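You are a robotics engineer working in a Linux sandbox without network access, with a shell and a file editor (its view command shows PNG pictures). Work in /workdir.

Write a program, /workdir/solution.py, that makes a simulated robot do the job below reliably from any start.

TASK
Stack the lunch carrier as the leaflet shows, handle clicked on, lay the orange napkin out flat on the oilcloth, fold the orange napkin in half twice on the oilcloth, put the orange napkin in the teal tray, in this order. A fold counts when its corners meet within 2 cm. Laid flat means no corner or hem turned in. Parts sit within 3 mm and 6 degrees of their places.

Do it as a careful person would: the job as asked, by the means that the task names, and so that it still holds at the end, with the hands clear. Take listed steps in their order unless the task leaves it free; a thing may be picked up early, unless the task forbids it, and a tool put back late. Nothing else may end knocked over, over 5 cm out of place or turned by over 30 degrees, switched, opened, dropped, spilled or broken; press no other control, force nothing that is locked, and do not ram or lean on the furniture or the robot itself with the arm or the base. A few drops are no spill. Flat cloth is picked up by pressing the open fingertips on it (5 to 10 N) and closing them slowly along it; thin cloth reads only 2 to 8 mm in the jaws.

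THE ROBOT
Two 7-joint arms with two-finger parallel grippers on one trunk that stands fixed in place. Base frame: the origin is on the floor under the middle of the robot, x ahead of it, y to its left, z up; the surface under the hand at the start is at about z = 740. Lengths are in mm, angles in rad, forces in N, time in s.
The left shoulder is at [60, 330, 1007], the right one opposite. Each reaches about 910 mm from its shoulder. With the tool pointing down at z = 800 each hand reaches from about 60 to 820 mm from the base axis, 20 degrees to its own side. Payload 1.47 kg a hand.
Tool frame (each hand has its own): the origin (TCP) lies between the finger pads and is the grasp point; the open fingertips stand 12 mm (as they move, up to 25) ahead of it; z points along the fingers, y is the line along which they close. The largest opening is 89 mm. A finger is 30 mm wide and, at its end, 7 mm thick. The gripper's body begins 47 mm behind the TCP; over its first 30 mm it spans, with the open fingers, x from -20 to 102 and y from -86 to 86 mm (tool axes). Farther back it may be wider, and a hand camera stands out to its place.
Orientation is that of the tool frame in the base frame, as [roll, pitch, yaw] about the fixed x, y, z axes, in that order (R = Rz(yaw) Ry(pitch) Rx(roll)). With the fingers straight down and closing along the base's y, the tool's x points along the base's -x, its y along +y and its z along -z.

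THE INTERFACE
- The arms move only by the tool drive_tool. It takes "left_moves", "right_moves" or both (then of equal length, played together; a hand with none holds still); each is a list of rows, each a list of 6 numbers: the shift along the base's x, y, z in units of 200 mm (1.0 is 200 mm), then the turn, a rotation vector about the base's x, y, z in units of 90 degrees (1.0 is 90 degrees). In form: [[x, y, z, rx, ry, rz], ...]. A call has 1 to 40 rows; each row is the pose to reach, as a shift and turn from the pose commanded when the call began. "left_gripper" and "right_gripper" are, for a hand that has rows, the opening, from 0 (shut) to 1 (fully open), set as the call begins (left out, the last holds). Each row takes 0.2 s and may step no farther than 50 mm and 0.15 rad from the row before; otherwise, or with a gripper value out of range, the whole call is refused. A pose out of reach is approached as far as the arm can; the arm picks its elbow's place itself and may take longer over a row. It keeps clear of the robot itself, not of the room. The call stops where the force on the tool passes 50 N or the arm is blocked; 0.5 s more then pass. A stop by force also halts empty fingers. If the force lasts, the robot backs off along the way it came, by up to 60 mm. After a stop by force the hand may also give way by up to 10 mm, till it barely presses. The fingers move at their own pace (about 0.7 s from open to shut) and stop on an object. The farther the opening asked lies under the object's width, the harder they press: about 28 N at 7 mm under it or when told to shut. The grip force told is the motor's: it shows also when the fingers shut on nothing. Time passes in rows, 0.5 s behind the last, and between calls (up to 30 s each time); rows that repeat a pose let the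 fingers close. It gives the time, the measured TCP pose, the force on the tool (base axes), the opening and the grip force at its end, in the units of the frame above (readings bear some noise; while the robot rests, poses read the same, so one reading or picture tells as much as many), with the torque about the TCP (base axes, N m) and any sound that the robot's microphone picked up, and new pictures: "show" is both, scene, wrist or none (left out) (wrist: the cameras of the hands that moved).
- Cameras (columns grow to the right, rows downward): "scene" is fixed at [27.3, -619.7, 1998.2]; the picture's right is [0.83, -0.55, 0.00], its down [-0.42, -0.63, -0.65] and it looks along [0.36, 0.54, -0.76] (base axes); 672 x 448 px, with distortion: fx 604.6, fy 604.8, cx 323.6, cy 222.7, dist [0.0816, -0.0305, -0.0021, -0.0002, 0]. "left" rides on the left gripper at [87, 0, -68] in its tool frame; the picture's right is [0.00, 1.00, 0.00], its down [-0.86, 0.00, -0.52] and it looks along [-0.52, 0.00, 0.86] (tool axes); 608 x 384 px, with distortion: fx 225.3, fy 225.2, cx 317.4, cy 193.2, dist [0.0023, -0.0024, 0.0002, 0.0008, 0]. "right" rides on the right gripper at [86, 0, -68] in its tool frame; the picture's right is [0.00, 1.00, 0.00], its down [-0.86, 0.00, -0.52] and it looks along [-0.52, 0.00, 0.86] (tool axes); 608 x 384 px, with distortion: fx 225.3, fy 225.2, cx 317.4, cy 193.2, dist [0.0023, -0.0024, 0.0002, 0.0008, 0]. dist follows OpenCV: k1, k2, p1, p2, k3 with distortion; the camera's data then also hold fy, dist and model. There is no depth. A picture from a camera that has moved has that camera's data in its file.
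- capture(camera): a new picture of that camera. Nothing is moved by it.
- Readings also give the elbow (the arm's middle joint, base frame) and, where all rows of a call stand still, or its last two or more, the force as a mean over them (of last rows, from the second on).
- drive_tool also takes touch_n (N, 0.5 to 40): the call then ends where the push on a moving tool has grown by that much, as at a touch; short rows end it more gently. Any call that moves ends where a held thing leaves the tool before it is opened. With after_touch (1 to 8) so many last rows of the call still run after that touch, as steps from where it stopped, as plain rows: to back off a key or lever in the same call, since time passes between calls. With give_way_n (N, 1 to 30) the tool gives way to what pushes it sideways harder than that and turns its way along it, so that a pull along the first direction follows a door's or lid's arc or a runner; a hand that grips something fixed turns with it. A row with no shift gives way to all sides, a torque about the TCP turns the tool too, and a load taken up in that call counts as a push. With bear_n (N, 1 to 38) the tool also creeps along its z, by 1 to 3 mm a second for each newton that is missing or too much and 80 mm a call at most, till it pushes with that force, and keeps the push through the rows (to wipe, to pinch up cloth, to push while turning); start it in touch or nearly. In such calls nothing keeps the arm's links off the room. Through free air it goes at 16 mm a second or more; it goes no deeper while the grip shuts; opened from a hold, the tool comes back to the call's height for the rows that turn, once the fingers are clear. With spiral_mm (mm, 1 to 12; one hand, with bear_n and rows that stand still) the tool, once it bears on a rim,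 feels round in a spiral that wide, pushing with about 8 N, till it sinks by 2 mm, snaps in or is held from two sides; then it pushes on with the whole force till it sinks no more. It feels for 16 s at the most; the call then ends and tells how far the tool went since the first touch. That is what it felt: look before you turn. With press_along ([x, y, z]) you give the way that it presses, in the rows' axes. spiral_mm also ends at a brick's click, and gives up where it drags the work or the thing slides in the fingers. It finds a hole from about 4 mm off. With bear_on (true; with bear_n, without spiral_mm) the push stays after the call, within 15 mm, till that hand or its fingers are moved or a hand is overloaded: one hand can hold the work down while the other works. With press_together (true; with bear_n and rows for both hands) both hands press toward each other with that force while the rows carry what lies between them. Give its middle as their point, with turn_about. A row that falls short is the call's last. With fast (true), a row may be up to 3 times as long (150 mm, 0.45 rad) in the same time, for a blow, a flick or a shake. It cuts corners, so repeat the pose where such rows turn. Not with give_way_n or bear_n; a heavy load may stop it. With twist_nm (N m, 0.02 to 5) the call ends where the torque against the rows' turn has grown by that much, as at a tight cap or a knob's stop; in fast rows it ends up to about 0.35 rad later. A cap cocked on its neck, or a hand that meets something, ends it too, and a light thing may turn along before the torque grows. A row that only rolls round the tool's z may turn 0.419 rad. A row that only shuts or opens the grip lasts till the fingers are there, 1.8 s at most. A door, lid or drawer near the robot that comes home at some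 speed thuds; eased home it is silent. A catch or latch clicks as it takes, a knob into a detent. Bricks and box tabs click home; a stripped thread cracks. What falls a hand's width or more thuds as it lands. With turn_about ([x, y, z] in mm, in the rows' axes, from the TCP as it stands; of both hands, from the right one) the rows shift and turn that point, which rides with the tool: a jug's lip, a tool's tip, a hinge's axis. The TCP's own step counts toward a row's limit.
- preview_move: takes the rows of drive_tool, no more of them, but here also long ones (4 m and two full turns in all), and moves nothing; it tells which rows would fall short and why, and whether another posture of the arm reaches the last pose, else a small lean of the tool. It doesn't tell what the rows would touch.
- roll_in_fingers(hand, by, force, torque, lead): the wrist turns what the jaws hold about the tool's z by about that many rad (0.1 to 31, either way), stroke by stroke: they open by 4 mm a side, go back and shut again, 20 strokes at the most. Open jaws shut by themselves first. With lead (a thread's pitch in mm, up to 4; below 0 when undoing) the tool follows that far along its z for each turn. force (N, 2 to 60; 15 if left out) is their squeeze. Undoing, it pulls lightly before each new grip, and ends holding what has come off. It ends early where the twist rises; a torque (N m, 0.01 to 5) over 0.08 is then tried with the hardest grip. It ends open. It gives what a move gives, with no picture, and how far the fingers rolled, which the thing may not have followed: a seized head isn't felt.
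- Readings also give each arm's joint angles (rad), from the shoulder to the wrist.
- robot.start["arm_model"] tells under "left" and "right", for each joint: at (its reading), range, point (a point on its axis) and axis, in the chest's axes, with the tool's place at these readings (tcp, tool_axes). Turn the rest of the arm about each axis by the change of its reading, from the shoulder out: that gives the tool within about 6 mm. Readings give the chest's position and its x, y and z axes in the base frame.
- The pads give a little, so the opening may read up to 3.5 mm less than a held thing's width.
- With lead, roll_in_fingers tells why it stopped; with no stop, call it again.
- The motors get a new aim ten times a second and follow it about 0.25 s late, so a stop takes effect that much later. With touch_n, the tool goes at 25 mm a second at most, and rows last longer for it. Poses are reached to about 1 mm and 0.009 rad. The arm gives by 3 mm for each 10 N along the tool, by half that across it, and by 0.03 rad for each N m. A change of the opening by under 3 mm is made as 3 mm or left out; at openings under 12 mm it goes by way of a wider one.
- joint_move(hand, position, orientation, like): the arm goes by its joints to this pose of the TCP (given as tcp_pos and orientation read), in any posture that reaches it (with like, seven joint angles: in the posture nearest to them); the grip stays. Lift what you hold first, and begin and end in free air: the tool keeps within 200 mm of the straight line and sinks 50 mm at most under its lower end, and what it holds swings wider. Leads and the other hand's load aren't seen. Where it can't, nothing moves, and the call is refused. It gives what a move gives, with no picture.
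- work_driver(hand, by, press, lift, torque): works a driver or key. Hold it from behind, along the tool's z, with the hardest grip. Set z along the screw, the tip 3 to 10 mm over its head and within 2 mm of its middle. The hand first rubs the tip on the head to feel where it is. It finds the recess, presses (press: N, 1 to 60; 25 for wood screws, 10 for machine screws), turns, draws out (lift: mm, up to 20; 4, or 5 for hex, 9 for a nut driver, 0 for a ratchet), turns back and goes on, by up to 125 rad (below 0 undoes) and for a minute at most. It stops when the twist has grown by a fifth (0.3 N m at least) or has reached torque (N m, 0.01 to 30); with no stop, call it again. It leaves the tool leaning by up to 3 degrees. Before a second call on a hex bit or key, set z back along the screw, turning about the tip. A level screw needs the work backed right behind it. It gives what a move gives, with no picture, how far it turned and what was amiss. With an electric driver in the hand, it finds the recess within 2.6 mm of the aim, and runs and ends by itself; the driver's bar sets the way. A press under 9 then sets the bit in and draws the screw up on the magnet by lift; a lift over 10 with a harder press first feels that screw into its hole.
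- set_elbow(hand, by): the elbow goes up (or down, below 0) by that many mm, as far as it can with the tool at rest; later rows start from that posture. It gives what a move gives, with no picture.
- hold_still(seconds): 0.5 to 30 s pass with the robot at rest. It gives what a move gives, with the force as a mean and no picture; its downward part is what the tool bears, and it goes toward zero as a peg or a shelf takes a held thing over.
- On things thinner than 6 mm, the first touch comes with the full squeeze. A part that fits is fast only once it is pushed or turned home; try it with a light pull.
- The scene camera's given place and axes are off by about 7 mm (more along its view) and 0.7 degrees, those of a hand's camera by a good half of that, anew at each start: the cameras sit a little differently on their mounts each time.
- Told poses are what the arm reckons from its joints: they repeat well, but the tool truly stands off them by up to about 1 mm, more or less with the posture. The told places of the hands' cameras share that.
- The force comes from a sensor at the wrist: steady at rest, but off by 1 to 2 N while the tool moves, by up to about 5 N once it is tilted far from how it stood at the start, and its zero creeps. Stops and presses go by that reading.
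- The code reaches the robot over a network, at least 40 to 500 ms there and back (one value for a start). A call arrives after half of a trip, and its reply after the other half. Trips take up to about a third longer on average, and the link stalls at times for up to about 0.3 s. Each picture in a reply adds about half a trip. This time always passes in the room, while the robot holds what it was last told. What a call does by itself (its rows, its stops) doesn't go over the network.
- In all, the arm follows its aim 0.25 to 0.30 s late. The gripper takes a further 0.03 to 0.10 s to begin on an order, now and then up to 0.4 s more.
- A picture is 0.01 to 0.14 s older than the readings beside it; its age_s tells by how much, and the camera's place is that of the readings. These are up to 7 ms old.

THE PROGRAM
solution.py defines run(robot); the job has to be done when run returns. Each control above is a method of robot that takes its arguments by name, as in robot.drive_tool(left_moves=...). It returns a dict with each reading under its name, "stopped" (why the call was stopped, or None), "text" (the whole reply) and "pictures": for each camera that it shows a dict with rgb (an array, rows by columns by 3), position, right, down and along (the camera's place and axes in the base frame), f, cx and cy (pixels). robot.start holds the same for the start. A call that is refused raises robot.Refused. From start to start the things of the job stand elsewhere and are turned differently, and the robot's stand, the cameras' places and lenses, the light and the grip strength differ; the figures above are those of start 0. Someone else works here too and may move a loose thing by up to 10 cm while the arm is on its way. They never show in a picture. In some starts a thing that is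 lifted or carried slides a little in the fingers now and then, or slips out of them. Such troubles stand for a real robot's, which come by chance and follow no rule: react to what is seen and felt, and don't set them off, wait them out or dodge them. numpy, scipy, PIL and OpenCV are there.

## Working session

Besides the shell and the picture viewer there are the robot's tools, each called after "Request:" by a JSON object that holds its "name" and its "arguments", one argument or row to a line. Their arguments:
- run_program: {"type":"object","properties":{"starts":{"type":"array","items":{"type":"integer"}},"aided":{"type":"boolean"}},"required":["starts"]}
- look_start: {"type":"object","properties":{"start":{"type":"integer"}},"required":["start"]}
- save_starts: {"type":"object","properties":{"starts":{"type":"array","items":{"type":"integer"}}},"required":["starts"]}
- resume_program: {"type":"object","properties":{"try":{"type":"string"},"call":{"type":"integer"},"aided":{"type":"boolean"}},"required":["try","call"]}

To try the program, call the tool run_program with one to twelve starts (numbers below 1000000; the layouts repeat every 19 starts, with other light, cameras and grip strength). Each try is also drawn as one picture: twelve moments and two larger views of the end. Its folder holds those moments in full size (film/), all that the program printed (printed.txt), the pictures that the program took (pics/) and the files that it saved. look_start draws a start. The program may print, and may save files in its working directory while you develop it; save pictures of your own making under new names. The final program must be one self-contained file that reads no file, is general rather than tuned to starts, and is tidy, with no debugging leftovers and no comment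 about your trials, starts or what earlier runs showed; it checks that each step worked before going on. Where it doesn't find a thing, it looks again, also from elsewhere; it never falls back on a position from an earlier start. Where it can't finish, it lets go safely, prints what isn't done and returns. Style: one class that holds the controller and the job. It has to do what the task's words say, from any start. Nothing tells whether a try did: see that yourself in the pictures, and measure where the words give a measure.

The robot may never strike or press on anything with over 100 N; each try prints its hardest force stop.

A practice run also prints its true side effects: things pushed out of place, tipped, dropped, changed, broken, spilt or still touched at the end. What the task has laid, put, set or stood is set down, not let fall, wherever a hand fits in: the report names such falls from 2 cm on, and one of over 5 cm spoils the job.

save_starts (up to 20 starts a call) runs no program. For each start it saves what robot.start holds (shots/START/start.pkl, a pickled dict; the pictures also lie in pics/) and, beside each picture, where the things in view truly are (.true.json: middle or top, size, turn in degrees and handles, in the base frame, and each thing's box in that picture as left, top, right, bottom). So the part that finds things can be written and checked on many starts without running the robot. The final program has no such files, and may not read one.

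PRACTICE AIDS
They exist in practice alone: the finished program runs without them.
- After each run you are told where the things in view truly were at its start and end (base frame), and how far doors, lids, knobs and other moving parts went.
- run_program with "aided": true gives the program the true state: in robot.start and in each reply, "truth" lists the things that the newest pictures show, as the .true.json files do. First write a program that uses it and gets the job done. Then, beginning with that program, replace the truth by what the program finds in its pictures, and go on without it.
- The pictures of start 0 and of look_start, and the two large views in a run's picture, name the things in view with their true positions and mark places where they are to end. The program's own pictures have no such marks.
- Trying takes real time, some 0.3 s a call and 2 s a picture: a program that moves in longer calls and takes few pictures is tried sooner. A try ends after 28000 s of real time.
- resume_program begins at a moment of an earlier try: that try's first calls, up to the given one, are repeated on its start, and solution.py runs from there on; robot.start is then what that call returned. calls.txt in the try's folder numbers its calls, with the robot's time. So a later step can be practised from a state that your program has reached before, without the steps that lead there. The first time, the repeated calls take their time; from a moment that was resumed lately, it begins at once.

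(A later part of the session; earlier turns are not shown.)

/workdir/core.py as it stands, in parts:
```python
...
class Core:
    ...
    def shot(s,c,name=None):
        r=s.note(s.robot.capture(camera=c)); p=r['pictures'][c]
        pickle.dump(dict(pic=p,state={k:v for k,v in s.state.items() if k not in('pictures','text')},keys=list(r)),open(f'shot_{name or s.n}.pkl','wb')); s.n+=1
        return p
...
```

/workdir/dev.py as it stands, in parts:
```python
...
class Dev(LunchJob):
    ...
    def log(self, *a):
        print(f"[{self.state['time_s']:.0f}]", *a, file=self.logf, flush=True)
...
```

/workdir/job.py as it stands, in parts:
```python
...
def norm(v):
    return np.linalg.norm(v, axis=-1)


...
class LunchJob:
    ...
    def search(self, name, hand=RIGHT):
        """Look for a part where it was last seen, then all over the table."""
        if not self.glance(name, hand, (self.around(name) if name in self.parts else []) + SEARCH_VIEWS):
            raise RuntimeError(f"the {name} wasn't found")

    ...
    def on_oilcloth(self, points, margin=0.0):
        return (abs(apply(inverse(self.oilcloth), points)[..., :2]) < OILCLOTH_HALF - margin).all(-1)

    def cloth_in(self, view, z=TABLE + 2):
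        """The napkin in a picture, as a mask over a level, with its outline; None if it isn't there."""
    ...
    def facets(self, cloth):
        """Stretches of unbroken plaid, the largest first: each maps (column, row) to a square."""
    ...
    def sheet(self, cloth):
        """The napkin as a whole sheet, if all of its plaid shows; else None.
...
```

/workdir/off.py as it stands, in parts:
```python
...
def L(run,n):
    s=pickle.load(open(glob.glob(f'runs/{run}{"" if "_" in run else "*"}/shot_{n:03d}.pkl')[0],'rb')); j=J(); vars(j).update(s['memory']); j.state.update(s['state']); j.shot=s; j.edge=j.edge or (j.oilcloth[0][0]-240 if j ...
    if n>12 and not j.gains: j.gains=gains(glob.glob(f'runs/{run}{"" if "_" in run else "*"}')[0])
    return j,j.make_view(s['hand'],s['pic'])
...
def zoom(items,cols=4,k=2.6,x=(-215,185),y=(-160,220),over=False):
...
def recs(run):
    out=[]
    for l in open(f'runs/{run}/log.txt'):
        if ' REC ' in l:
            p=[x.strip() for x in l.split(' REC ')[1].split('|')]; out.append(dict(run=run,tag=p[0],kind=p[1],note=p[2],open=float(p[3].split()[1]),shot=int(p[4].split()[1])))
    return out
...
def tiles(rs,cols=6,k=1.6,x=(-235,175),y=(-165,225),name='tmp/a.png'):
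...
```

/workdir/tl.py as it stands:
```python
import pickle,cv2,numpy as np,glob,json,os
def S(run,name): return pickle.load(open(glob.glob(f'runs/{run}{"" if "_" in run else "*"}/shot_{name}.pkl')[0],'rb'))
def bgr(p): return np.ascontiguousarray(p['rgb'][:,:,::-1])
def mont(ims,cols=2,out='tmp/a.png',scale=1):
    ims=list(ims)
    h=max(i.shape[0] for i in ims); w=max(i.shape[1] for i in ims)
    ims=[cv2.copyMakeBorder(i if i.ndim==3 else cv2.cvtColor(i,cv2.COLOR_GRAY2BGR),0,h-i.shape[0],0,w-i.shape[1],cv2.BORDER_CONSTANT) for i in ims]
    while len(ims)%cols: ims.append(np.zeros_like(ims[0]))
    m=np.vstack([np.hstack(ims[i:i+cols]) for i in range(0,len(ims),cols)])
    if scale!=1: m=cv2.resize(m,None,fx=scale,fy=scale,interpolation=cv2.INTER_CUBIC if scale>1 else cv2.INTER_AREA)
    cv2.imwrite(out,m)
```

Request:
{"name": "run_program", "arguments": {
  "starts": [72,76,83,84,85,86,87,88,89,92,93,94],
  "aided": true
}}

```text
start 72: the program ran to its end; ended at 757 s after 475 calls; force stops 0; side effects: none; picture: runs/085_start72/film.png
truly, at the start (base frame, mm): lunch carrier middle [548.0, -80.0, 835.0], turned -90.0 degrees; red lunch pot middle [359.0, -23.0, 767.0], turned -129.0 degrees; yellow lunch pot middle [696.0, -57.0, 767.0], turned -90.0 degrees; carrier lid middle [470.0, -232.0, 754.0], turned -90.0 degrees; lunch spoon middle [692.0, -247.0, 746.0], turned 87.0 degrees; carrier handle middle [645.0, -197.0, 755.0], turned -3.0 degrees; orange napkin middle [481.0, 498.0, 765.0], its own corners [[514.0, 491.0, 740.0], [482.0, 388.0, 741.0], [532.0, 478.0, 745.0], [383.0, 575.0, 756.0]], 18% lying open; oilcloth top [540.0, 220.0, 740.0], turned -90.0 degrees; lunch tray top [690.0, 540.0, 744.0], turned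 -90.0 degrees; teal tray middle [690.0, 540.0, 755.0], turned -90.0 degrees; red stave middle [568.0, -367.0, 814.0], turned -90.0 degrees
truly, at the end (base frame, mm): lunch carrier middle [548.0, -80.0, 835.0], turned -90.0 degrees; red lunch pot middle [564.0, -80.0, 815.0], turned -90.0 degrees; yellow lunch pot middle [564.0, -80.0, 863.0], turned -90.0 degrees; carrier lid middle [564.0, -80.0, 898.0], turned -160.0 degrees; lunch spoon middle [485.0, -81.0, 819.0], turned -90.0 degrees; orange napkin middle [686.0, 536.0, 747.0], its own corners [[610.0, 462.0, 746.0], [612.0, 460.0, 747.0], [610.0, 462.0, 750.0], [616.0, 464.0, 745.0]], 26% lying open; oilcloth top [540.0, 220.0, 740.0], turned -90.0 degrees; lunch tray top [690.0, 540.0, 744.0], turned -90.0 degrees; blue stave middle [568.0, -445.0, 814.0], turned -90.0 degrees; white stave middle [568.0, -523.0, 814.0], turned -90.0 degrees; red stave middle [568.0, -367.0, 814.0], turned -90.0 degrees; tension hoop middle [444.0, -434.0, 748.0], turned -60.0 degrees; white stave middle [614.0, -445.0, 814.0], turned -90.0 degrees; red stave middle [614.0, -523.0, 814.0], turned -90.0 degrees; blue stave middle [614.0, -367.0, 814.0], turned -90.0 degrees; red stave middle [660.0, -445.0, 814.0], turned -90.0 degrees
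Done: the carrier is stacked, and the napkin lies folded in the tray.
carrier@266 !the fingers met something over the handle @4 rst:9 ond:12 ray:8

start 76: the program ran to its end; ended at 1244 s after 683 calls; force stops 0; side effects: none; picture: runs/085_start76/film.png
truly, at the start (base frame, mm): lunch carrier middle [547.0, 21.0, 835.0], turned -1.0 degrees; red lunch pot middle [388.0, -11.0, 767.0], turned -90.0 degrees; yellow lunch pot middle [702.0, -30.0, 767.0], turned -90.0 degrees; carrier lid middle [474.0, -176.0, 754.0], turned -88.0 degrees; lunch spoon middle [685.0, -219.0, 746.0], turned 101.0 degrees; carrier handle middle [666.0, -143.0, 755.0], turned -5.0 degrees; orange napkin middle [507.0, 633.0, 763.0], its own corners [[549.0, 615.0, 741.0], [503.0, 523.0, 741.0], [532.0, 637.0, 816.0], [439.0, 764.0, 764.0]], 21% lying open; oilcloth top [540.0, 270.0, 740.0], turned -90.0 degrees; lunch tray top [690.0, 590.0, 744.0], turned -90.0 degrees; red stave middle [568.0, -317.0, 814.0], turned -90.0 degrees; blue stave middle [614.0, -317.0, 814.0], turned -90.0 degrees; white stave middle [660.0, -317.0, 814.0], turned -90.0 degrees
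truly, at the end (base frame, mm): lunch carrier middle [548.0, 21.0, 835.0], turned -2.0 degrees; red lunch pot middle [549.0, 38.0, 815.0], turned -2.0 degrees; yellow lunch pot middle [549.0, 38.0, 863.0], turned -2.0 degrees; carrier lid middle [549.0, 39.0, 898.0], turned -70.0 degrees; lunch spoon middle [546.0, -42.0, 819.0], turned -2.0 degrees; carrier handle middle [548.0, 38.0, 932.0], turned -2.0 degrees; orange napkin middle [683.0, 583.0, 747.0], its own corners [[608.0, 515.0, 752.0], [605.0, 516.0, 746.0], [607.0, 508.0, 746.0], [610.0, 512.0, 745.0]], 27% lying open; oilcloth top [540.0, 270.0, 740.0], turned -90.0 degrees; lunch tray top [690.0, 590.0, 744.0], turned -90.0 degrees; white stave middle [568.0, -473.0, 814.0], turned -90.0 degrees; blue stave middle [568.0, -395.0, 814.0], turned -90.0 degrees; tension hoop middle [444.0, -384.0, 748.0], turned -60.0 degrees; white stave middle [614.0, -395.0, 814.0], turned -90.0 degrees; red stave middle [568.0, -317.0, 814.0], turned -90.0 degrees; blue stave middle [660.0, -473.0, 814.0], turned -90.0 degrees; red stave middle [660.0, -395.0, 814.0], turned -90.0 degrees
Done: the carrier is stacked, and the napkin lies folded in the tray.
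carrier@288 @13 rst:13 ond:12 ray:9

start 83: the program ran to its end; ended at 756 s after 488 calls; force stops 0; side effects: none; picture: runs/085_start83/film.png
truly, at the start (base frame, mm): lunch carrier middle [548.0, -80.0, 835.0], turned -90.0 degrees; red lunch pot middle [391.0, -10.0, 767.0], turned 99.0 degrees; yellow lunch pot middle [702.0, -80.0, 767.0], turned -90.0 degrees; carrier lid middle [469.0, -231.0, 754.0], turned -90.0 degrees; lunch spoon middle [637.0, -263.0, 746.0], turned 90.0 degrees; carrier handle middle [668.0, -197.0, 755.0], turned -8.0 degrees; orange napkin middle [466.0, 505.0, 767.0], its own corners [[504.0, 518.0, 740.0], [508.0, 401.0, 741.0], [527.0, 498.0, 767.0], [362.0, 567.0, 742.0]], 19% lying open; oilcloth top [540.0, 220.0, 740.0], turned -90.0 degrees; lunch tray top [690.0, 540.0, 744.0], turned -90.0 degrees
truly, at the end (base frame, mm): lunch carrier middle [548.0, -79.0, 835.0], turned -91.0 degrees; red lunch pot middle [565.0, -79.0, 815.0], turned 89.0 degrees; yellow lunch pot middle [565.0, -79.0, 863.0], turned -91.0 degrees; carrier lid middle [565.0, -78.0, 898.0], turned -161.0 degrees; lunch spoon middle [484.0, -79.0, 819.0], turned -90.0 degrees; carrier handle middle [565.0, -79.0, 932.0], turned -91.0 degrees; orange napkin middle [681.0, 536.0, 747.0], its own corners [[600.0, 465.0, 745.0], [603.0, 474.0, 745.0], [609.0, 462.0, 748.0], [606.0, 461.0, 747.0]], 27% lying open; oilcloth top [540.0, 220.0, 740.0], turned -90.0 degrees; lunch tray top [690.0, 540.0, 744.0], turned -90.0 degrees; blue stave middle [568.0, -445.0, 814.0], turned -90.0 degrees; white stave middle [568.0, -523.0, 814.0], turned -90.0 degrees; tension hoop middle [444.0, -434.0, 748.0], turned -60.0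 degrees; red stave middle [568.0, -367.0, 814.0], turned -90.0 degrees; white stave middle [614.0, -445.0, 814.0], turned -90.0 degrees; blue stave middle [614.0, -367.0, 814.0], turned -90.0 degrees; red stave middle [660.0, -445.0, 814.0], turned -90.0 degrees
Done: the carrier is stacked, and the napkin lies folded in the tray.
carrier@238 @5 rst:8 ond:10 ray:14

start 84: the program ran to its end; ended at 812 s after 501 calls; force stops 0; side effects: none; picture: runs/085_start84/film.png
truly, at the start (base frame, mm): lunch carrier middle [598.0, -80.0, 835.0], turned -90.0 degrees; red lunch pot middle [438.0, -41.0, 767.0], turned -100.0 degrees; yellow lunch pot middle [746.0, -83.0, 767.0], turned -87.0 degrees; carrier lid middle [520.0, -232.0, 754.0], turned -90.0 degrees; lunch spoon middle [756.0, -267.0, 746.0], turned 91.0 degrees; carrier handle middle [741.0, -201.0, 755.0], turned 4.0 degrees; orange napkin middle [520.0, 524.0, 762.0], its own corners [[570.0, 533.0, 740.0], [561.0, 433.0, 741.0], [575.0, 520.0, 788.0], [449.0, 609.0, 754.0]], 18% lying open; oilcloth top [590.0, 220.0, 740.0], turned -90.0 degrees; lunch tray top [740.0, 540.0, 744.0], turned -90.0 degrees; white stave middle [618.0, -523.0, 814.0], turned -90.0 degrees; blue stave middle [618.0, -445.0, 814.0], turned -90.0 degrees; tension hoop middle [494.0, -434.0, 748.0], turned -60.0 degrees; red stave middle [618.0, -367.0, 814.0], turned -90.0 degrees; red stave middle [664.0, -523.0, 814.0], turned -90.0 degrees; white stave middle [664.0, -445.0, 814.0], turned -90.0 degrees; blue stave middle [664.0, -367.0, 814.0], turned -90.0 degrees
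truly, at the end (base frame, mm): lunch carrier middle [598.0, -80.0, 835.0], turned -90.0 degrees; red lunch pot middle [614.0, -79.0, 815.0], turned -90.0 degrees; yellow lunch pot middle [614.0, -79.0, 863.0], turned -90.0 degrees; carrier lid middle [616.0, -79.0, 898.0], turned -165.0 degrees; lunch spoon middle [535.0, -81.0, 819.0], turned -90.0 degrees; carrier handle middle [615.0, -80.0, 932.0], turned 90.0 degrees; orange napkin middle [736.0, 538.0, 747.0], its own corners [[661.0, 464.0, 747.0], [662.0, 461.0, 747.0], [664.0, 463.0, 745.0], [668.0, 464.0, 745.0]], 27% lying open; oilcloth top [590.0, 220.0, 740.0], turned -90.0 degrees; lunch tray top [740.0, 540.0, 744.0], turned -90.0 degrees; tension hoop middle [494.0, -434.0, 748.0], turned -60.0 degrees; blue stave middle [618.0, -445.0, 814.0], turned -90.0 degrees; red stave middle [618.0, -367.0, 814.0], turned -90.0 degrees; white stave middle [664.0, -445.0, 814.0], turned -90.0 degrees; blue stave middle [664.0, -367.0, 814.0], turned -90.0 degrees; red stave middle [710.0, -445.0, 814.0], turned -90.0 degrees; stave board middle [665.0, -445.0, 750.0], turned -90.0 degrees
Done: the carrier is stacked, and the napkin lies folded in the tray.
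carrier@272 !the fingers didn't close on the lid @5 rst:11 ond:7 ray:7

start 85: the program ran to its end; ended at 835 s after 489 calls; force stops 0; side effects: none; picture: runs/085_start85/film.png
truly, at the start (base frame, mm): lunch carrier middle [548.0, 49.0, 835.0], turned -85.0 degrees; red lunch pot middle [372.0, 70.0, 767.0], turned -89.0 degrees; yellow lunch pot middle [702.0, 20.0, 767.0], turned -90.0 degrees; carrier lid middle [461.0, -113.0, 754.0], turned -85.0 degrees; lunch spoon middle [637.0, -163.0, 746.0], turned 90.0 degrees; carrier handle middle [638.0, -109.0, 749.0], turned 2.0 degrees; orange napkin middle [473.0, 607.0, 763.0], its own corners [[508.0, 613.0, 741.0], [501.0, 501.0, 741.0], [527.0, 526.0, 750.0], [441.0, 727.0, 741.0]], 20% lying open; oilcloth top [540.0, 320.0, 740.0], turned -90.0 degrees; lunch tray top [690.0, 640.0, 744.0], turned -90.0 degrees; white stave middle [568.0, -423.0, 814.0], turned -90.0 degrees; blue stave middle [568.0, -345.0, 814.0], turned -90.0 degrees; red stave middle [614.0, -423.0, 814.0], turned -90.0 degrees; white stave middle [614.0, -345.0, 814.0], turned -90.0 degrees; tension hoop middle [444.0, -333.0, 748.0], turned -60.0 degrees; red stave middle [568.0, -267.0, 814.0], turned -90.0 degrees; blue stave middle [660.0, -423.0, 814.0], turned -90.0 degrees
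truly, at the end (base frame, mm): lunch carrier middle [548.0, 49.0, 835.0], turned -85.0 degrees; red lunch pot middle [565.0, 51.0, 815.0], turned -86.0 degrees; yellow lunch pot middle [564.0, 51.0, 863.0], turned -85.0 degrees; carrier lid middle [565.0, 51.0, 898.0], turned 30.0 degrees; lunch spoon middle [485.0, 44.0, 819.0], turned -86.0 degrees; carrier handle middle [565.0, 51.0, 932.0], turned 95.0 degrees; orange napkin middle [684.0, 633.0, 747.0], its own corners [[608.0, 563.0, 750.0], [611.0, 560.0, 745.0], [610.0, 558.0, 745.0], [607.0, 562.0, 747.0]], 27% lying open; oilcloth top [540.0, 320.0, 740.0], turned -90.0 degrees; lunch tray top [690.0, 640.0, 744.0], turned -90.0 degrees; white stave middle [568.0, -423.0, 814.0], turned -90.0 degrees; blue stave middle [568.0, -345.0, 814.0], turned -90.0 degrees; tension hoop middle [444.0, -333.0, 748.0], turned -60.0 degrees; drum base middle [544.0, -595.0, 840.0], turned -90.0 degrees; white stave middle [614.0, -345.0, 814.0], turned -90.0 degrees; blue stave middle [660.0, -423.0, 814.0], turned -90.0 degrees; red stave middle [568.0, -267.0, 814.0], turned -90.0 degrees
Done: the carrier is stacked, and the napkin lies folded in the tray.
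carrier@263 @5 rst:3 ond:13 ray:7

start 86: the program ran to its end; ended at 866 s after 458 calls; force stops 0; side effects: none; picture: runs/085_start86/film.png
truly, at the start (base frame, mm): lunch carrier middle [556.0, 26.0, 835.0], turned -88.0 degrees; red lunch pot middle [402.0, 68.0, 767.0], turned -87.0 degrees; yellow lunch pot middle [702.0, 20.0, 767.0], turned -90.0 degrees; carrier lid middle [396.0, -104.0, 754.0], turned -73.0 degrees; lunch spoon middle [614.0, -163.0, 746.0], turned 90.0 degrees; carrier handle middle [680.0, -115.0, 755.0], turned -2.0 degrees; orange napkin middle [492.0, 638.0, 766.0], its own corners [[521.0, 633.0, 741.0], [471.0, 529.0, 741.0], [523.0, 592.0, 764.0], [469.0, 768.0, 777.0]], 18% lying open; oilcloth top [540.0, 320.0, 740.0], turned -90.0 degrees; lunch tray top [690.0, 640.0, 744.0], turned -90.0 degrees; white stave middle [568.0, -423.0, 814.0], turned -90.0 degrees; blue stave middle [568.0, -345.0, 814.0], turned -90.0 degrees; red stave middle [614.0, -423.0, 814.0], turned -90.0 degrees; white stave middle [614.0, -345.0, 814.0], turned -90.0 degrees; red stave middle [568.0, -267.0, 814.0], turned -90.0 degrees; tension hoop middle [444.0, -334.0, 748.0], turned -60.0 degrees; blue stave middle [660.0, -423.0, 814.0], turned -90.0 degrees
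truly, at the end (base frame, mm): lunch carrier middle [557.0, 27.0, 835.0], turned -89.0 degrees; red lunch pot middle [575.0, 28.0, 815.0], turned -89.0 degrees; yellow lunch pot middle [575.0, 29.0, 863.0], turned -89.0 degrees; carrier lid middle [576.0, 29.0, 898.0], turned 38.0 degrees; lunch spoon middle [495.0, 25.0, 819.0], turned -89.0 degrees; carrier handle middle [574.0, 27.0, 932.0], turned 91.0 degrees; orange napkin middle [688.0, 634.0, 747.0], its own corners [[617.0, 561.0, 749.0], [608.0, 560.0, 751.0], [609.0, 563.0, 753.0], [620.0, 563.0, 748.0]], 27% lying open; oilcloth top [540.0, 320.0, 740.0], turned -90.0 degrees; lunch tray top [690.0, 640.0, 744.0], turned -90.0 degrees; white stave middle [568.0, -423.0, 814.0], turned -90.0 degrees; blue stave middle [568.0, -345.0, 814.0], turned -90.0 degrees; tension hoop middle [444.0, -334.0, 748.0], turned -60.0 degrees; drum base middle [544.0, -595.0, 840.0], turned -90.0 degrees; white stave middle [614.0, -345.0, 814.0], turned -90.0 degrees; red stave middle [568.0, -267.0, 814.0], turned -90.0 degrees; red stave middle [660.0, -345.0, 814.0], turned -90.0 degrees
Done: the carrier is stacked, and the napkin lies folded in the tray.
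carrier@303 @4 rst:7 ond:14 ray:13

start 87: the program ran to its end; ended at 1086 s after 589 calls; force stops 0; side effects: none; picture: runs/085_start87/film.png
truly, at the start (base frame, mm): lunch carrier middle [548.0, -39.0, 835.0], turned -93.0 degrees; red lunch pot middle [373.0, -11.0, 767.0], turned 96.0 degrees; yellow lunch pot middle [702.0, -75.0, 767.0], turned -89.0 degrees; carrier lid middle [393.0, -211.0, 754.0], turned -178.0 degrees; lunch spoon middle [637.0, -263.0, 746.0], turned 90.0 degrees; carrier handle middle [645.0, -207.0, 755.0], turned -12.0 degrees; orange napkin middle [438.0, 538.0, 763.0], its own corners [[470.0, 517.0, 740.0], [378.0, 434.0, 741.0], [486.0, 528.0, 761.0], [407.0, 618.0, 741.0]], 19% lying open; oilcloth top [540.0, 220.0, 740.0], turned -90.0 degrees; lunch tray top [690.0, 540.0, 744.0], turned -90.0 degrees; teal tray middle [690.0, 540.0, 755.0], turned -90.0 degrees
truly, at the end (base frame, mm): lunch carrier middle [549.0, -39.0, 835.0], turned -93.0 degrees; red lunch pot middle [565.0, -39.0, 815.0], turned 87.0 degrees; yellow lunch pot middle [567.0, -39.0, 863.0], turned -93.0 degrees; carrier lid middle [568.0, -40.0, 898.0], turned -71.0 degrees; lunch spoon middle [485.0, -36.0, 819.0], turned -93.0 degrees; carrier handle middle [566.0, -40.0, 932.0], turned 87.0 degrees; orange napkin middle [685.0, 535.0, 747.0], its own corners [[617.0, 463.0, 746.0], [614.0, 462.0, 745.0], [610.0, 462.0, 748.0], [610.0, 462.0, 746.0]], 27% lying open; oilcloth top [540.0, 220.0, 740.0], turned -90.0 degrees; lunch tray top [690.0, 540.0, 744.0], turned -90.0 degrees; blue stave middle [568.0, -445.0, 814.0], turned -90.0 degrees; white stave middle [568.0, -523.0, 814.0], turned -90.0 degrees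; red stave middle [568.0, -367.0, 814.0], turned -90.0 degrees; tension hoop middle [444.0, -434.0, 748.0], turned -60.0 degrees; white stave middle [614.0, -445.0, 814.0], turned -90.0 degrees; red stave middle [614.0, -523.0, 814.0], turned -90.0 degrees; blue stave middle [614.0, -367.0, 814.0], turned -90.0 degrees
Done: the carrier is stacked, and the napkin lies folded in the tray.
carrier@283 @9 rst:5 ond:11 ray:7

start 88: the program ran to its end; ended at 803 s after 481 calls; force stops 0; side effects: none; picture: runs/085_start88/film.png
truly, at the start (base frame, mm): lunch carrier middle [551.0, 23.0, 835.0], turned 91.0 degrees; red lunch pot middle [391.0, 30.0, 767.0], turned -99.0 degrees; yellow lunch pot middle [702.0, 20.0, 767.0], turned -90.0 degrees; carrier lid middle [470.0, -132.0, 754.0], turned -90.0 degrees; lunch spoon middle [699.0, -185.0, 746.0], turned 99.0 degrees; carrier handle middle [621.0, -107.0, 749.0], turned -9.0 degrees; orange napkin middle [457.0, 603.0, 759.0], its own corners [[503.0, 614.0, 741.0], [500.0, 485.0, 741.0], [505.0, 627.0, 769.0], [373.0, 722.0, 754.0]], 21% lying open; oilcloth top [540.0, 320.0, 740.0], turned -90.0 degrees; lunch tray top [690.0, 640.0, 744.0], turned -90.0 degrees; red stave middle [568.0, -267.0, 814.0], turned -90.0 degrees; blue stave middle [614.0, -267.0, 814.0], turned -90.0 degrees; white stave middle [660.0, -267.0, 814.0], turned -90.0 degrees; blue stave middle [568.0, -345.0, 814.0], turned -90.0 degrees
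truly, at the end (base frame, mm): lunch carrier middle [550.0, 22.0, 835.0], turned 91.0 degrees; red lunch pot middle [532.0, 23.0, 815.0], turned -89.0 degrees; yellow lunch pot middle [532.0, 23.0, 863.0], turned -89.0 degrees; carrier lid middle [532.0, 24.0, 898.0], turned 17.0 degrees; lunch spoon middle [614.0, 23.0, 819.0], turned 91.0 degrees; carrier handle middle [533.0, 22.0, 932.0], turned 91.0 degrees; orange napkin middle [687.0, 634.0, 747.0], its own corners [[614.0, 562.0, 745.0], [615.0, 561.0, 748.0], [606.0, 559.0, 747.0], [615.0, 561.0, 746.0]], 27% lying open; oilcloth top [540.0, 320.0, 740.0], turned -90.0 degrees; lunch tray top [690.0, 640.0, 744.0], turned -90.0 degrees; white stave middle [568.0, -423.0, 814.0], turned -90.0 degrees; blue stave middle [568.0, -345.0, 814.0], turned -90.0 degrees; red stave middle [614.0, -423.0, 814.0], turned -90.0 degrees; tension hoop middle [444.0, -334.0, 748.0], turned -60.0 degrees; drum base middle [544.0, -595.0, 840.0], turned -90.0 degrees; blue stave middle [660.0, -423.0, 814.0], turned -90.0 degrees; red stave middle [568.0, -267.0, 814.0], turned -90.0 degrees
Done: the carrier is stacked, and the napkin lies folded in the tray.
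carrier@292 !the right arm was stopped: stopped in row 5 (right hand): th @4 rst:9 ond:10 ray:9

start 89: the program ran to its end; ended at 928 s after 523 calls; force stops 0; side effects: none; picture: runs/085_start89/film.png
truly, at the start (base frame, mm): lunch carrier middle [549.0, 4.0, 835.0], turned -94.0 degrees; red lunch pot middle [385.0, -23.0, 767.0], turned -93.0 degrees; yellow lunch pot middle [701.0, -44.0, 767.0], turned -90.0 degrees; carrier lid middle [470.0, -182.0, 754.0], turned -90.0 degrees; lunch spoon middle [637.0, -213.0, 746.0], turned 90.0 degrees; carrier handle middle [658.0, -164.0, 749.0], turned -175.0 degrees; orange napkin middle [442.0, 609.0, 764.0], its own corners [[485.0, 614.0, 740.0], [445.0, 507.0, 741.0], [464.0, 603.0, 799.0], [395.0, 708.0, 743.0]], 19% lying open; oilcloth top [540.0, 270.0, 740.0], turned -90.0 degrees; lunch tray top [690.0, 590.0, 744.0], turned -90.0 degrees; red stave middle [568.0, -317.0, 814.0], turned -90.0 degrees; blue stave middle [614.0, -317.0, 814.0], turned -90.0 degrees; white stave middle [660.0, -317.0, 814.0], turned -90.0 degrees
truly, at the end (base frame, mm): lunch carrier middle [550.0, 5.0, 835.0], turned -94.0 degrees; red lunch pot middle [566.0, 5.0, 815.0], turned -94.0 degrees; yellow lunch pot middle [567.0, 5.0, 863.0], turned -94.0 degrees; carrier lid middle [568.0, 6.0, 898.0], turned 16.0 degrees; lunch spoon middle [487.0, 10.0, 819.0], turned -94.0 degrees; carrier handle middle [566.0, 4.0, 932.0], turned 86.0 degrees; orange napkin middle [682.0, 585.0, 747.0], its own corners [[608.0, 514.0, 754.0], [608.0, 512.0, 745.0], [604.0, 512.0, 745.0], [610.0, 512.0, 748.0]], 27% lying open; oilcloth top [540.0, 270.0, 740.0], turned -90.0 degrees; lunch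 tray top [689.0, 590.0, 744.0], turned -90.0 degrees; white stave middle [568.0, -473.0, 814.0], turned -90.0 degrees; blue stave middle [568.0, -395.0, 814.0], turned -90.0 degrees; red stave middle [614.0, -473.0, 814.0], turned -90.0 degrees; tension hoop middle [444.0, -383.0, 748.0], turned -60.0 degrees; red stave middle [568.0, -317.0, 814.0], turned -90.0 degrees; blue stave middle [660.0, -473.0, 814.0], turned -90.0 degrees; red stave middle [660.0, -395.0, 814.0], turned -90.0 degrees
Done: the carrier is stacked, and the napkin lies folded in the tray.
carrier@292 @7 rst:8 ond:11 ray:10

start 92: the program ran to its end; ended at 1035 s after 598 calls; force stops 0; side effects: none; picture: runs/085_start92/film.png
truly, at the start (base frame, mm): lunch carrier middle [555.0, -4.0, 835.0], turned 92.0 degrees; red lunch pot middle [381.0, -71.0, 767.0], turned -93.0 degrees; yellow lunch pot middle [702.0, -80.0, 767.0], turned -90.0 degrees; carrier lid middle [482.0, -228.0, 754.0], turned -93.0 degrees; lunch spoon middle [655.0, -247.0, 746.0], turned 93.0 degrees; carrier handle middle [681.0, -189.0, 755.0], turned -4.0 degrees; orange napkin middle [445.0, 478.0, 768.0], its own corners [[483.0, 483.0, 740.0], [475.0, 366.0, 741.0], [501.0, 477.0, 758.0], [398.0, 584.0, 754.0]], 18% lying open; oilcloth top [540.0, 220.0, 740.0], turned -90.0 degrees; lunch tray top [690.0, 540.0, 744.0], turned -90.0 degrees; teal tray middle [690.0, 540.0, 755.0], turned -90.0 degrees
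truly, at the end (base frame, mm): lunch carrier middle [555.0, -3.0, 835.0], turned 92.0 degrees; red lunch pot middle [537.0, -3.0, 815.0], turned -88.0 degrees; yellow lunch pot middle [537.0, -3.0, 863.0], turned -88.0 degrees; carrier lid middle [537.0, -3.0, 898.0], turned 10.0 degrees; lunch spoon middle [617.0, -1.0, 819.0], turned 92.0 degrees; carrier handle middle [538.0, -4.0, 932.0], turned 92.0 degrees; orange napkin middle [683.0, 535.0, 747.0], its own corners [[607.0, 461.0, 745.0], [608.0, 460.0, 745.0], [608.0, 462.0, 749.0], [607.0, 462.0, 747.0]], 27% lying open; oilcloth top [540.0, 220.0, 740.0], turned -90.0 degrees; lunch tray top [690.0, 540.0, 744.0], turned -90.0 degrees; blue stave middle [568.0, -445.0, 814.0], turned -90.0 degrees; white stave middle [568.0, -523.0, 814.0], turned -90.0 degrees; tension hoop middle [444.0, -434.0, 748.0], turned -60.0 degrees; red stave middle [568.0, -367.0, 814.0], turned -90.0 degrees; red stave middle [614.0, -523.0, 814.0], turned -90.0 degrees; blue stave middle [614.0, -367.0, 814.0], turned -90.0 degrees; blue stave middle [660.0, -523.0, 814.0], turned -90.0 degrees
Done: the carrier is stacked, and the napkin lies folded in the tray.
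carrier@318 !the right arm was stopped: stopped in row 6 (right hand): th !the right arm was stopped: stopped in row 1 (right hand): th @9 rst:3 ond:6 ray:4

start 93: the program ran to its end; ended at 761 s after 432 calls; force stops 0; side effects: none; picture: runs/085_start93/film.png
truly, at the start (base frame, mm): lunch carrier middle [548.0, -30.0, 835.0], turned -90.0 degrees; red lunch pot middle [389.0, -2.0, 767.0], turned -97.0 degrees; yellow lunch pot middle [697.0, -9.0, 767.0], turned -89.0 degrees; carrier lid middle [470.0, -182.0, 754.0], turned -90.0 degrees; lunch spoon middle [637.0, -213.0, 746.0], turned 90.0 degrees; carrier handle middle [630.0, -146.0, 749.0], turned 175.0 degrees; orange napkin middle [490.0, 612.0, 763.0], its own corners [[542.0, 596.0, 745.0], [504.0, 505.0, 741.0], [467.0, 588.0, 794.0], [411.0, 747.0, 754.0]], 25% lying open; oilcloth top [540.0, 270.0, 740.0], turned -90.0 degrees; lunch tray top [690.0, 590.0, 744.0], turned -90.0 degrees; teal tray middle [690.0, 590.0, 755.0], turned -90.0 degrees
truly, at the end (base frame, mm): lunch carrier middle [546.0, -30.0, 835.0], turned -92.0 degrees; red lunch pot middle [562.0, -29.0, 815.0], turned -92.0 degrees; yellow lunch pot middle [562.0, -29.0, 863.0], turned -92.0 degrees; carrier lid middle [561.0, -28.0, 898.0], turned 18.0 degrees; lunch spoon middle [483.0, -29.0, 819.0], turned -92.0 degrees; carrier handle middle [563.0, -30.0, 932.0], turned 88.0 degrees; orange napkin middle [683.0, 586.0, 746.0], its own corners [[608.0, 516.0, 745.0], [607.0, 513.0, 746.0], [604.0, 514.0, 746.0], [612.0, 513.0, 747.0]], 27% lying open; oilcloth top [540.0, 270.0, 740.0], turned -90.0 degrees; lunch tray top [690.0, 590.0, 744.0], turned -90.0 degrees; white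 stave middle [568.0, -473.0, 814.0], turned -90.0 degrees; blue stave middle [568.0, -395.0, 814.0], turned -90.0 degrees; red stave middle [614.0, -473.0, 814.0], turned -90.0 degrees; tension hoop middle [444.0, -383.0, 748.0], turned -60.0 degrees; white stave middle [614.0, -395.0, 814.0], turned -90.0 degrees; red stave middle [568.0, -317.0, 814.0], turned -90.0 degrees; blue stave middle [660.0, -473.0, 814.0], turned -90.0 degrees
Done: the carrier is stacked, and the napkin lies folded in the tray.
carrier@298 @3 rst:5 ond:8 ray:8

start 94: the program ran to its end; ended at 1416 s after 850 calls; force stops 0; side effects: none; picture: runs/085_start94/film.png
truly, at the start (base frame, mm): lunch carrier middle [553.0, 35.0, 835.0], turned -86.0 degrees; red lunch pot middle [384.0, 33.0, 767.0], turned 97.0 degrees; yellow lunch pot middle [702.0, 20.0, 767.0], turned -90.0 degrees; carrier lid middle [470.0, -132.0, 754.0], turned -90.0 degrees; lunch spoon middle [687.0, -188.0, 746.0], turned 90.0 degrees; carrier handle middle [676.0, -97.0, 755.0], turned 2.0 degrees; orange napkin middle [471.0, 622.0, 762.0], its own corners [[508.0, 606.0, 740.0], [462.0, 505.0, 741.0], [526.0, 584.0, 764.0], [439.0, 769.0, 769.0]], 20% lying open; oilcloth top [540.0, 320.0, 740.0], turned -90.0 degrees; lunch tray top [690.0, 640.0, 744.0], turned -90.0 degrees; white stave middle [568.0, -423.0, 814.0], turned -90.0 degrees; blue stave middle [568.0, -345.0, 814.0], turned -90.0 degrees; red stave middle [614.0, -423.0, 814.0], turned -90.0 degrees; white stave middle [614.0, -345.0, 814.0], turned -90.0 degrees; red stave middle [568.0, -267.0, 814.0], turned -90.0 degrees; blue stave middle [660.0, -423.0, 814.0], turned -90.0 degrees; tension hoop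 middle [444.0, -334.0, 748.0], turned -60.0 degrees
truly, at the end (base frame, mm): lunch carrier middle [553.0, 36.0, 835.0], turned -87.0 degrees; red lunch pot middle [570.0, 38.0, 815.0], turned 93.0 degrees; yellow lunch pot middle [571.0, 38.0, 863.0], turned -87.0 degrees; carrier lid middle [571.0, 38.0, 898.0], turned 23.0 degrees; lunch spoon middle [490.0, 33.0, 819.0], turned -86.0 degrees; carrier handle middle [570.0, 37.0, 932.0], turned 93.0 degrees; orange napkin middle [510.0, 326.0, 742.0], its own corners [[358.0, 164.0, 743.0], [352.0, 468.0, 753.0], [660.0, 489.0, 741.0], [642.0, 203.0, 741.0]], 98% lying open; oilcloth top [540.0, 320.0, 740.0], turned -90.0 degrees; lunch tray top [690.0, 640.0, 744.0], turned -90.0 degrees; white stave middle [568.0, -423.0, 814.0], turned -90.0 degrees; blue stave middle [568.0, -345.0, 814.0], turned -90.0 degrees; tension hoop middle [444.0, -334.0, 748.0], turned -60.0 degrees; drum base middle [544.0, -595.0, 840.0], turned -90.0 degrees; white stave middle [614.0, -345.0, 814.0], turned -90.0 degrees; blue stave middle [660.0, -423.0, 814.0], turned -90.0 degrees; red stave middle [568.0, -267.0, 814.0], turned -90.0 degrees
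carrier@260 TIME @26
```

```bash
cd /workdir; for s in 94 76 87 92 89; do echo "== $s $(grep -E "SEEN [01]| REC " runs/085_start$s/log.txt | sed -E 's/.*REC [0-9]+ \| ([a-z]+[-+]?)[^|]*\|([^|]*)\| open ([0-9.]+).*/\1 \3/; s/.*SEEN ([0-9]) share [0-9.]+ flaw ([^ ]+) .*/(\2);/; s/\(None\)//' | tr '\n' ' ')"; done; grep -H TROUBLE runs/085*/log.txt | cut -c10-200; grep " REC " runs/085_start94/log.txt | cut -c1-130 | tail -20
```

```text
== 94 ; single 0.31 ; pair 0.39 ; hem- 0.39 ; pair 0.49 ; hem- 0.42 ; pair 0.45 ; hem- 0.39 ; single 0.37 ; pair 0.39 ; pair 0.22 ; single 0.25 ; single 0.32 ; single 0.23 ; single 0.26 ; single 0.3 ; pair 0.35 ; pair 0.41 ; hem+ 0.72 ; hem+ 0.95 ; slide 0.96 (24.0); hem+ 0.94 ; slide 1.0 (24.0); hem+ 0.93 ; slide 0.99 ; hem+ 0.92 ; slide 0.98 ; 
== 76 ; single 0.33 ; hem- 0.65 ; hem+ 0.77 ; slide 0.77 ; hem- 0.76 ; hem+ 0.77 ; hem+ 0.89 ; slide 0.87 ; hem+ 0.98 ; slide 0.95 ; hem+ 0.98 (3.6); slide 0.98 (24.0); hem- 0.99 (4.7); (4.7); (5.1); 
== 87 ; single 0.31 ; hem+ 0.29 ; hem- 0.54 ; hem+ 0.93 ; hem+ 0.98 (13.8); hem+ 0.94 (24.0); hem+ 0.95 (7.9); hem+ 0.99 (3.6); slide 0.98 (2.3); (2.3); (1.8); 
== 92 ; single 0.33 ; pair 0.47 ; hem- 0.95 (10.7); hem+ 0.87 ; slide 0.92 ; hem+ 1.0 (2.2); slide 0.99 (13.8); hem+ 0.92 ; slide 1.0 (3.3); (3.3); (1.6); 
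== 89 ; single 0.4 ; pair 0.62 ; hem- 0.99 (7.6); hem+ 0.88 ; slide 0.94 ; hem+ 0.99 (3.9); slide 0.98 (4.3); (4.3); (4.4); 
start72/log.txt:[157] TROUBLE the fingers met something over the handle 
start84/log.txt:[132] TROUBLE the fingers didn't close on the lid 
start88/log.txt:[97] TROUBLE the right arm was stopped: stopped in row 5 (right hand): the held thing left the tool; the commanded pose is now the measured one 
start92/log.txt:[139] TROUBLE the right arm was stopped: stopped in row 6 (right hand): the held thing left the tool; the commanded pose is now the measured one 
start92/log.txt:[201] TROUBLE the right arm was stopped: stopped in row 1 (right hand): the held thing left the tool; the commanded pose is now the measured one 
start94/log.txt:[676] TROUBLE the fingers didn't get a good hold of the napkin 
start94/log.txt:[722] TROUBLE the napkin couldn't be laid down as planned 
[601] REC 7 | hem-1-20 214/0.2 c1.0 30,30 0,0 |  r3.0/11 l2.7/15 | open 0.39 top 785 sides [180, 229, 188, 207] | shot 49
[648] REC 8 | single |  l1.9/0 | open 0.37 top 775 sides [238, 177, 230, 186] | shot 50
[676] REC 9 | pair 290 |  r2.7/0 l0.0/0 !the fingers didn't get a good hold of the napkin | open 0.39 top 772 sides [235, 184, 230
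[722] REC 10 | pair 269 |  r2.7/0 l1.9/0 !the napkin couldn't be laid down as planned | open 0.22 top 778 sides [68, 84, 140, 31] 
[768] REC 11 | single |  l5.3/0 | open 0.25 top 797 sides [226, 93, 81, 100] | shot 54
[807] REC 12 | single |  l4.2/0 | open 0.32 top 778 sides [223, 163, 149, 41] | shot 55
[855] REC 13 | single |  l1.9/0 | open 0.23 top 793 sides [126, 142, 89, 74] | shot 56
[892] REC 14 | single |  l5.3/0 | open 0.26 top 792 sides [244, 205, 80, 61] | shot 57
[930] REC 15 | single |  l2.7/0 | open 0.3 top 793 sides [121, 241, 33, 107] | shot 58
[979] REC 16 | pair 145 |  r3.4/15 l2.3/0 | open 0.35 top 773 sides [198, 273, 138, 84] | shot 59
[1039] REC 17 | pair 174 |  r2.3/15 l2.3/5 | open 0.41 top 770 sides [207, 250, 218, 122] | shot 61
[1097] REC 18 | hem+1-110 248/0.8 c0.3 45,30 0,0 |  r2.3/10 l3.4/14 | open 0.72 top 768 sides [184, 273, 215, 294] | shot 63
[1154] REC 19 | hem+1-110 276/1.0 c0.6 45,45 0,0 |  r1.9/20 l1.9/1 | open 0.95 top 751 sides [307, 296, 292, 299] | shot 65
[1184] REC 20 | slide |  | open 0.96 top 753 sides [308, 294, 294, 303] | shot 67
[1232] REC 21 | hem+1-110 311/1.0 c2.0 30,30 0,0 |  r1.9/10 l4.6/10 | open 0.94 top 751 sides [309, 299, 303, 293] | shot 68
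[1259] REC 22 | slide |  | open 1.0 top 750 sides [312, 307, 299, 303] | shot 70
[1306] REC 23 | hem+1-110 309/1.0 c2.0 30,30 0,0 |  r1.9/10 l2.3/5 | open 0.93 top 751 sides [288, 307, 304, 303] | shot 71
[1336] REC 24 | slide |  | open 0.99 top 751 sides [299, 311, 303, 301] | shot 73
[1384] REC 25 | hem+1-110 304/1.0 c1.3 45,30 0,0 |  r2.3/10 l3.0/15 | open 0.92 top 754 sides [304, 293, 284, 283] | shot 74
[1412] REC 26 | slide |  | open 0.98 top 753 sides [304, 308, 286, 286] | shot 76
```

```bash
cd /workdir && python -c "
from off import *
tiles(recs('085_start94')[4:],cols=8,k=1.15)
"
```

```text
(no output)
```

View /workdir/tmp/a.png

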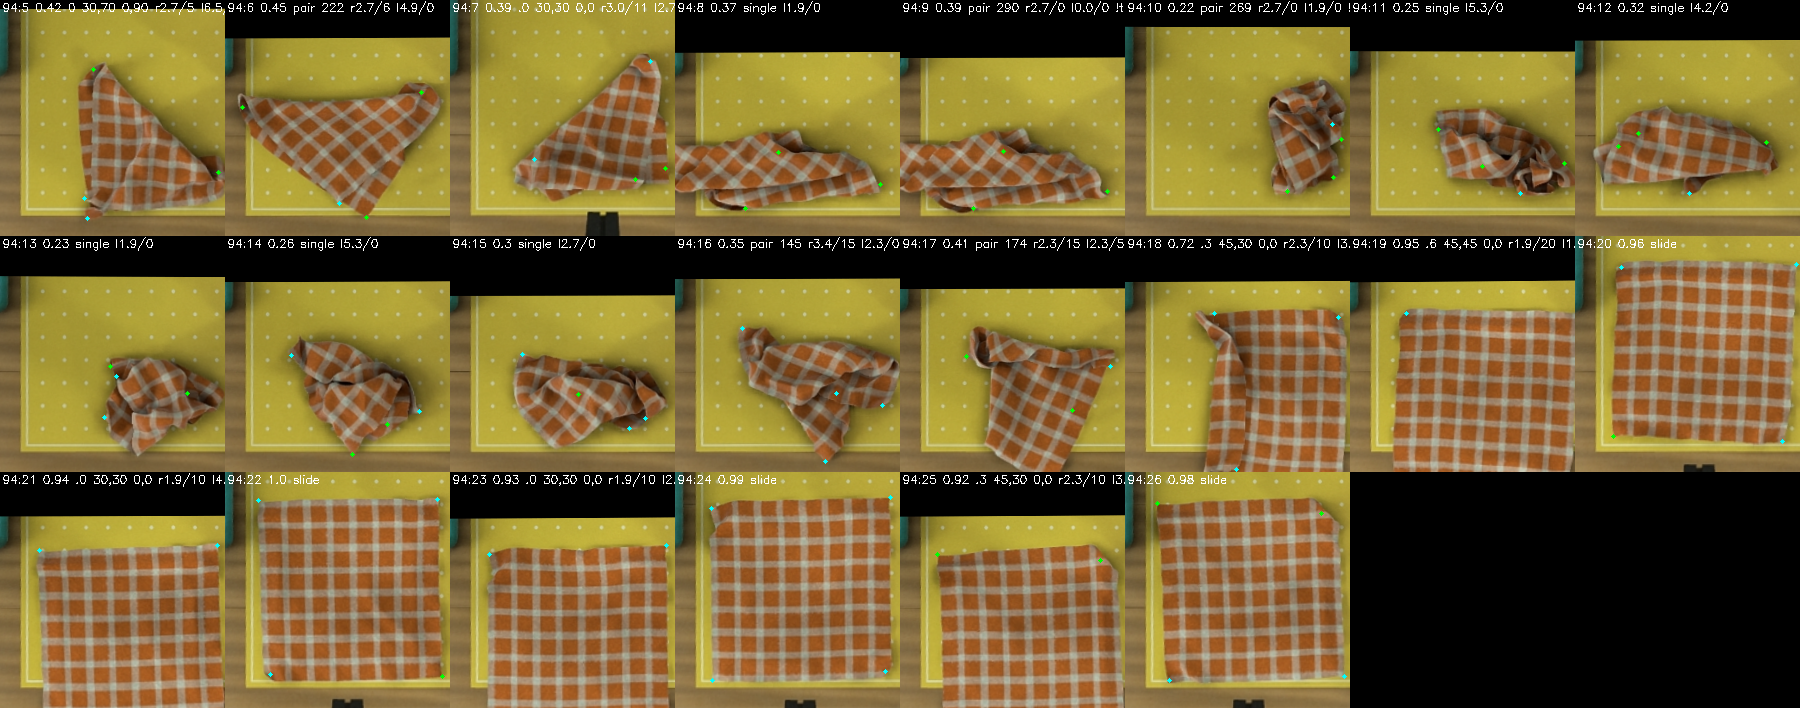

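```bash
cd /workdir && cat > t33.py <<'E'
from off import *
import re
items=[]
for d in sorted(glob.glob('runs/085*')+glob.glob('runs/080*')):
    for l in open(d+'/log.txt'):
        m=re.search(r'SEEN 0 share (\S+) flaw (\S+) .* shot (\d+)',l)
        if m and float(m.group(1))>0.96:
            r,n=d[5:],int(m.group(3)); j,v=L(r,n); c=j.cloth_in(v)
            if not j.on_oilcloth(c.outline,-3).all(): continue
            s=j.sheet(c)
            if s and s.flaw<6.5: continue
            t={t['name']:t for t in j.shot['truth']}['orange napkin']; p=np.array(t['own_corners'])
            print(r,n,m.group(1),m.group(2),len(j.facets(c)[0]),'z',(p[:,2]-740).astype(int),norm(p-np.roll(p,1,0)).astype(int),t['lies_open'])
            items.append((r,n))
pickle.dump(items,open('tmp/near.pkl','wb'))
zoom(items[:18],cols=6,k=1.7,x=(-195,175),y=(-175,195))
E
python t33.py
```

```text
080_start75 54 0.98 24.0 64 z [1 2 4 1] [313 305 315 303] 0.95
080_start77 55 0.98 None 63 z [1 1 1 2] [308 286 267 310] 0.95
080_start77 58 0.98 None 63 z [1 1 1 1] [306 276 257 311] 0.96
080_start77 60 0.98 None 63 z [1 1 2 1] [305 311 290 314] 0.96
080_start78 47 0.99 None 63 z [ 1  4 11  1] [304 312 307 279] 0.96
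080_start78 49 0.99 None 63 z [2 3 1 1] [310 314 307 298] 0.97
080_start78 52 1.00 13.8 64 z [2 2 4 1] [311 310 310 302] 0.98
080_start79 42 1.01 13.8 64 z [ 1 20  2  1] [318 301 301 311] 0.99
080_start79 45 0.97 None 63 z [ 1 15  2  1] [317 291 309 313] 0.95
085_start72 49 0.99 7.9 64 z [1 1 1 1] [310 304 310 306] 0.97
085_start76 55 0.97 None 62 z [ 1  9  1 10] [304 300 302 301] 0.95
085_start76 58 1.00 24.0 64 z [ 1  9  1 10] [307 301 301 305] 0.98
085_start87 49 1.00 13.8 64 z [1 1 1 3] [309 307 313 297] 0.98
085_start87 53 0.97 7.9 64 z [2 1 1 2] [296 296 317 303] 0.95
085_start89 44 1.00 7.6 64 z [3 2 8 1] [309 314 304 305] 0.99
085_start89 48 0.97 None 60 z [2 3 1 1] [311 313 297 312] 0.94
085_start92 60 1.01 13.8 64 z [2 1 1 1] [308 316 313 312] 0.99
085_start94 67 0.99 24.0 64 z [ 5  9  1 10] [303 308 294 294] 0.96
085_start94 70 1.02 24.0 64 z [ 3 10  1 10] [303 312 307 299] 1.0
085_start94 73 1.01 None 63 z [ 3  9  2 10] [301 299 311 303] 0.99
085_start94 76 1.00 None 63 z [ 3 13  1  1] [286 304 308 286] 0.98
```

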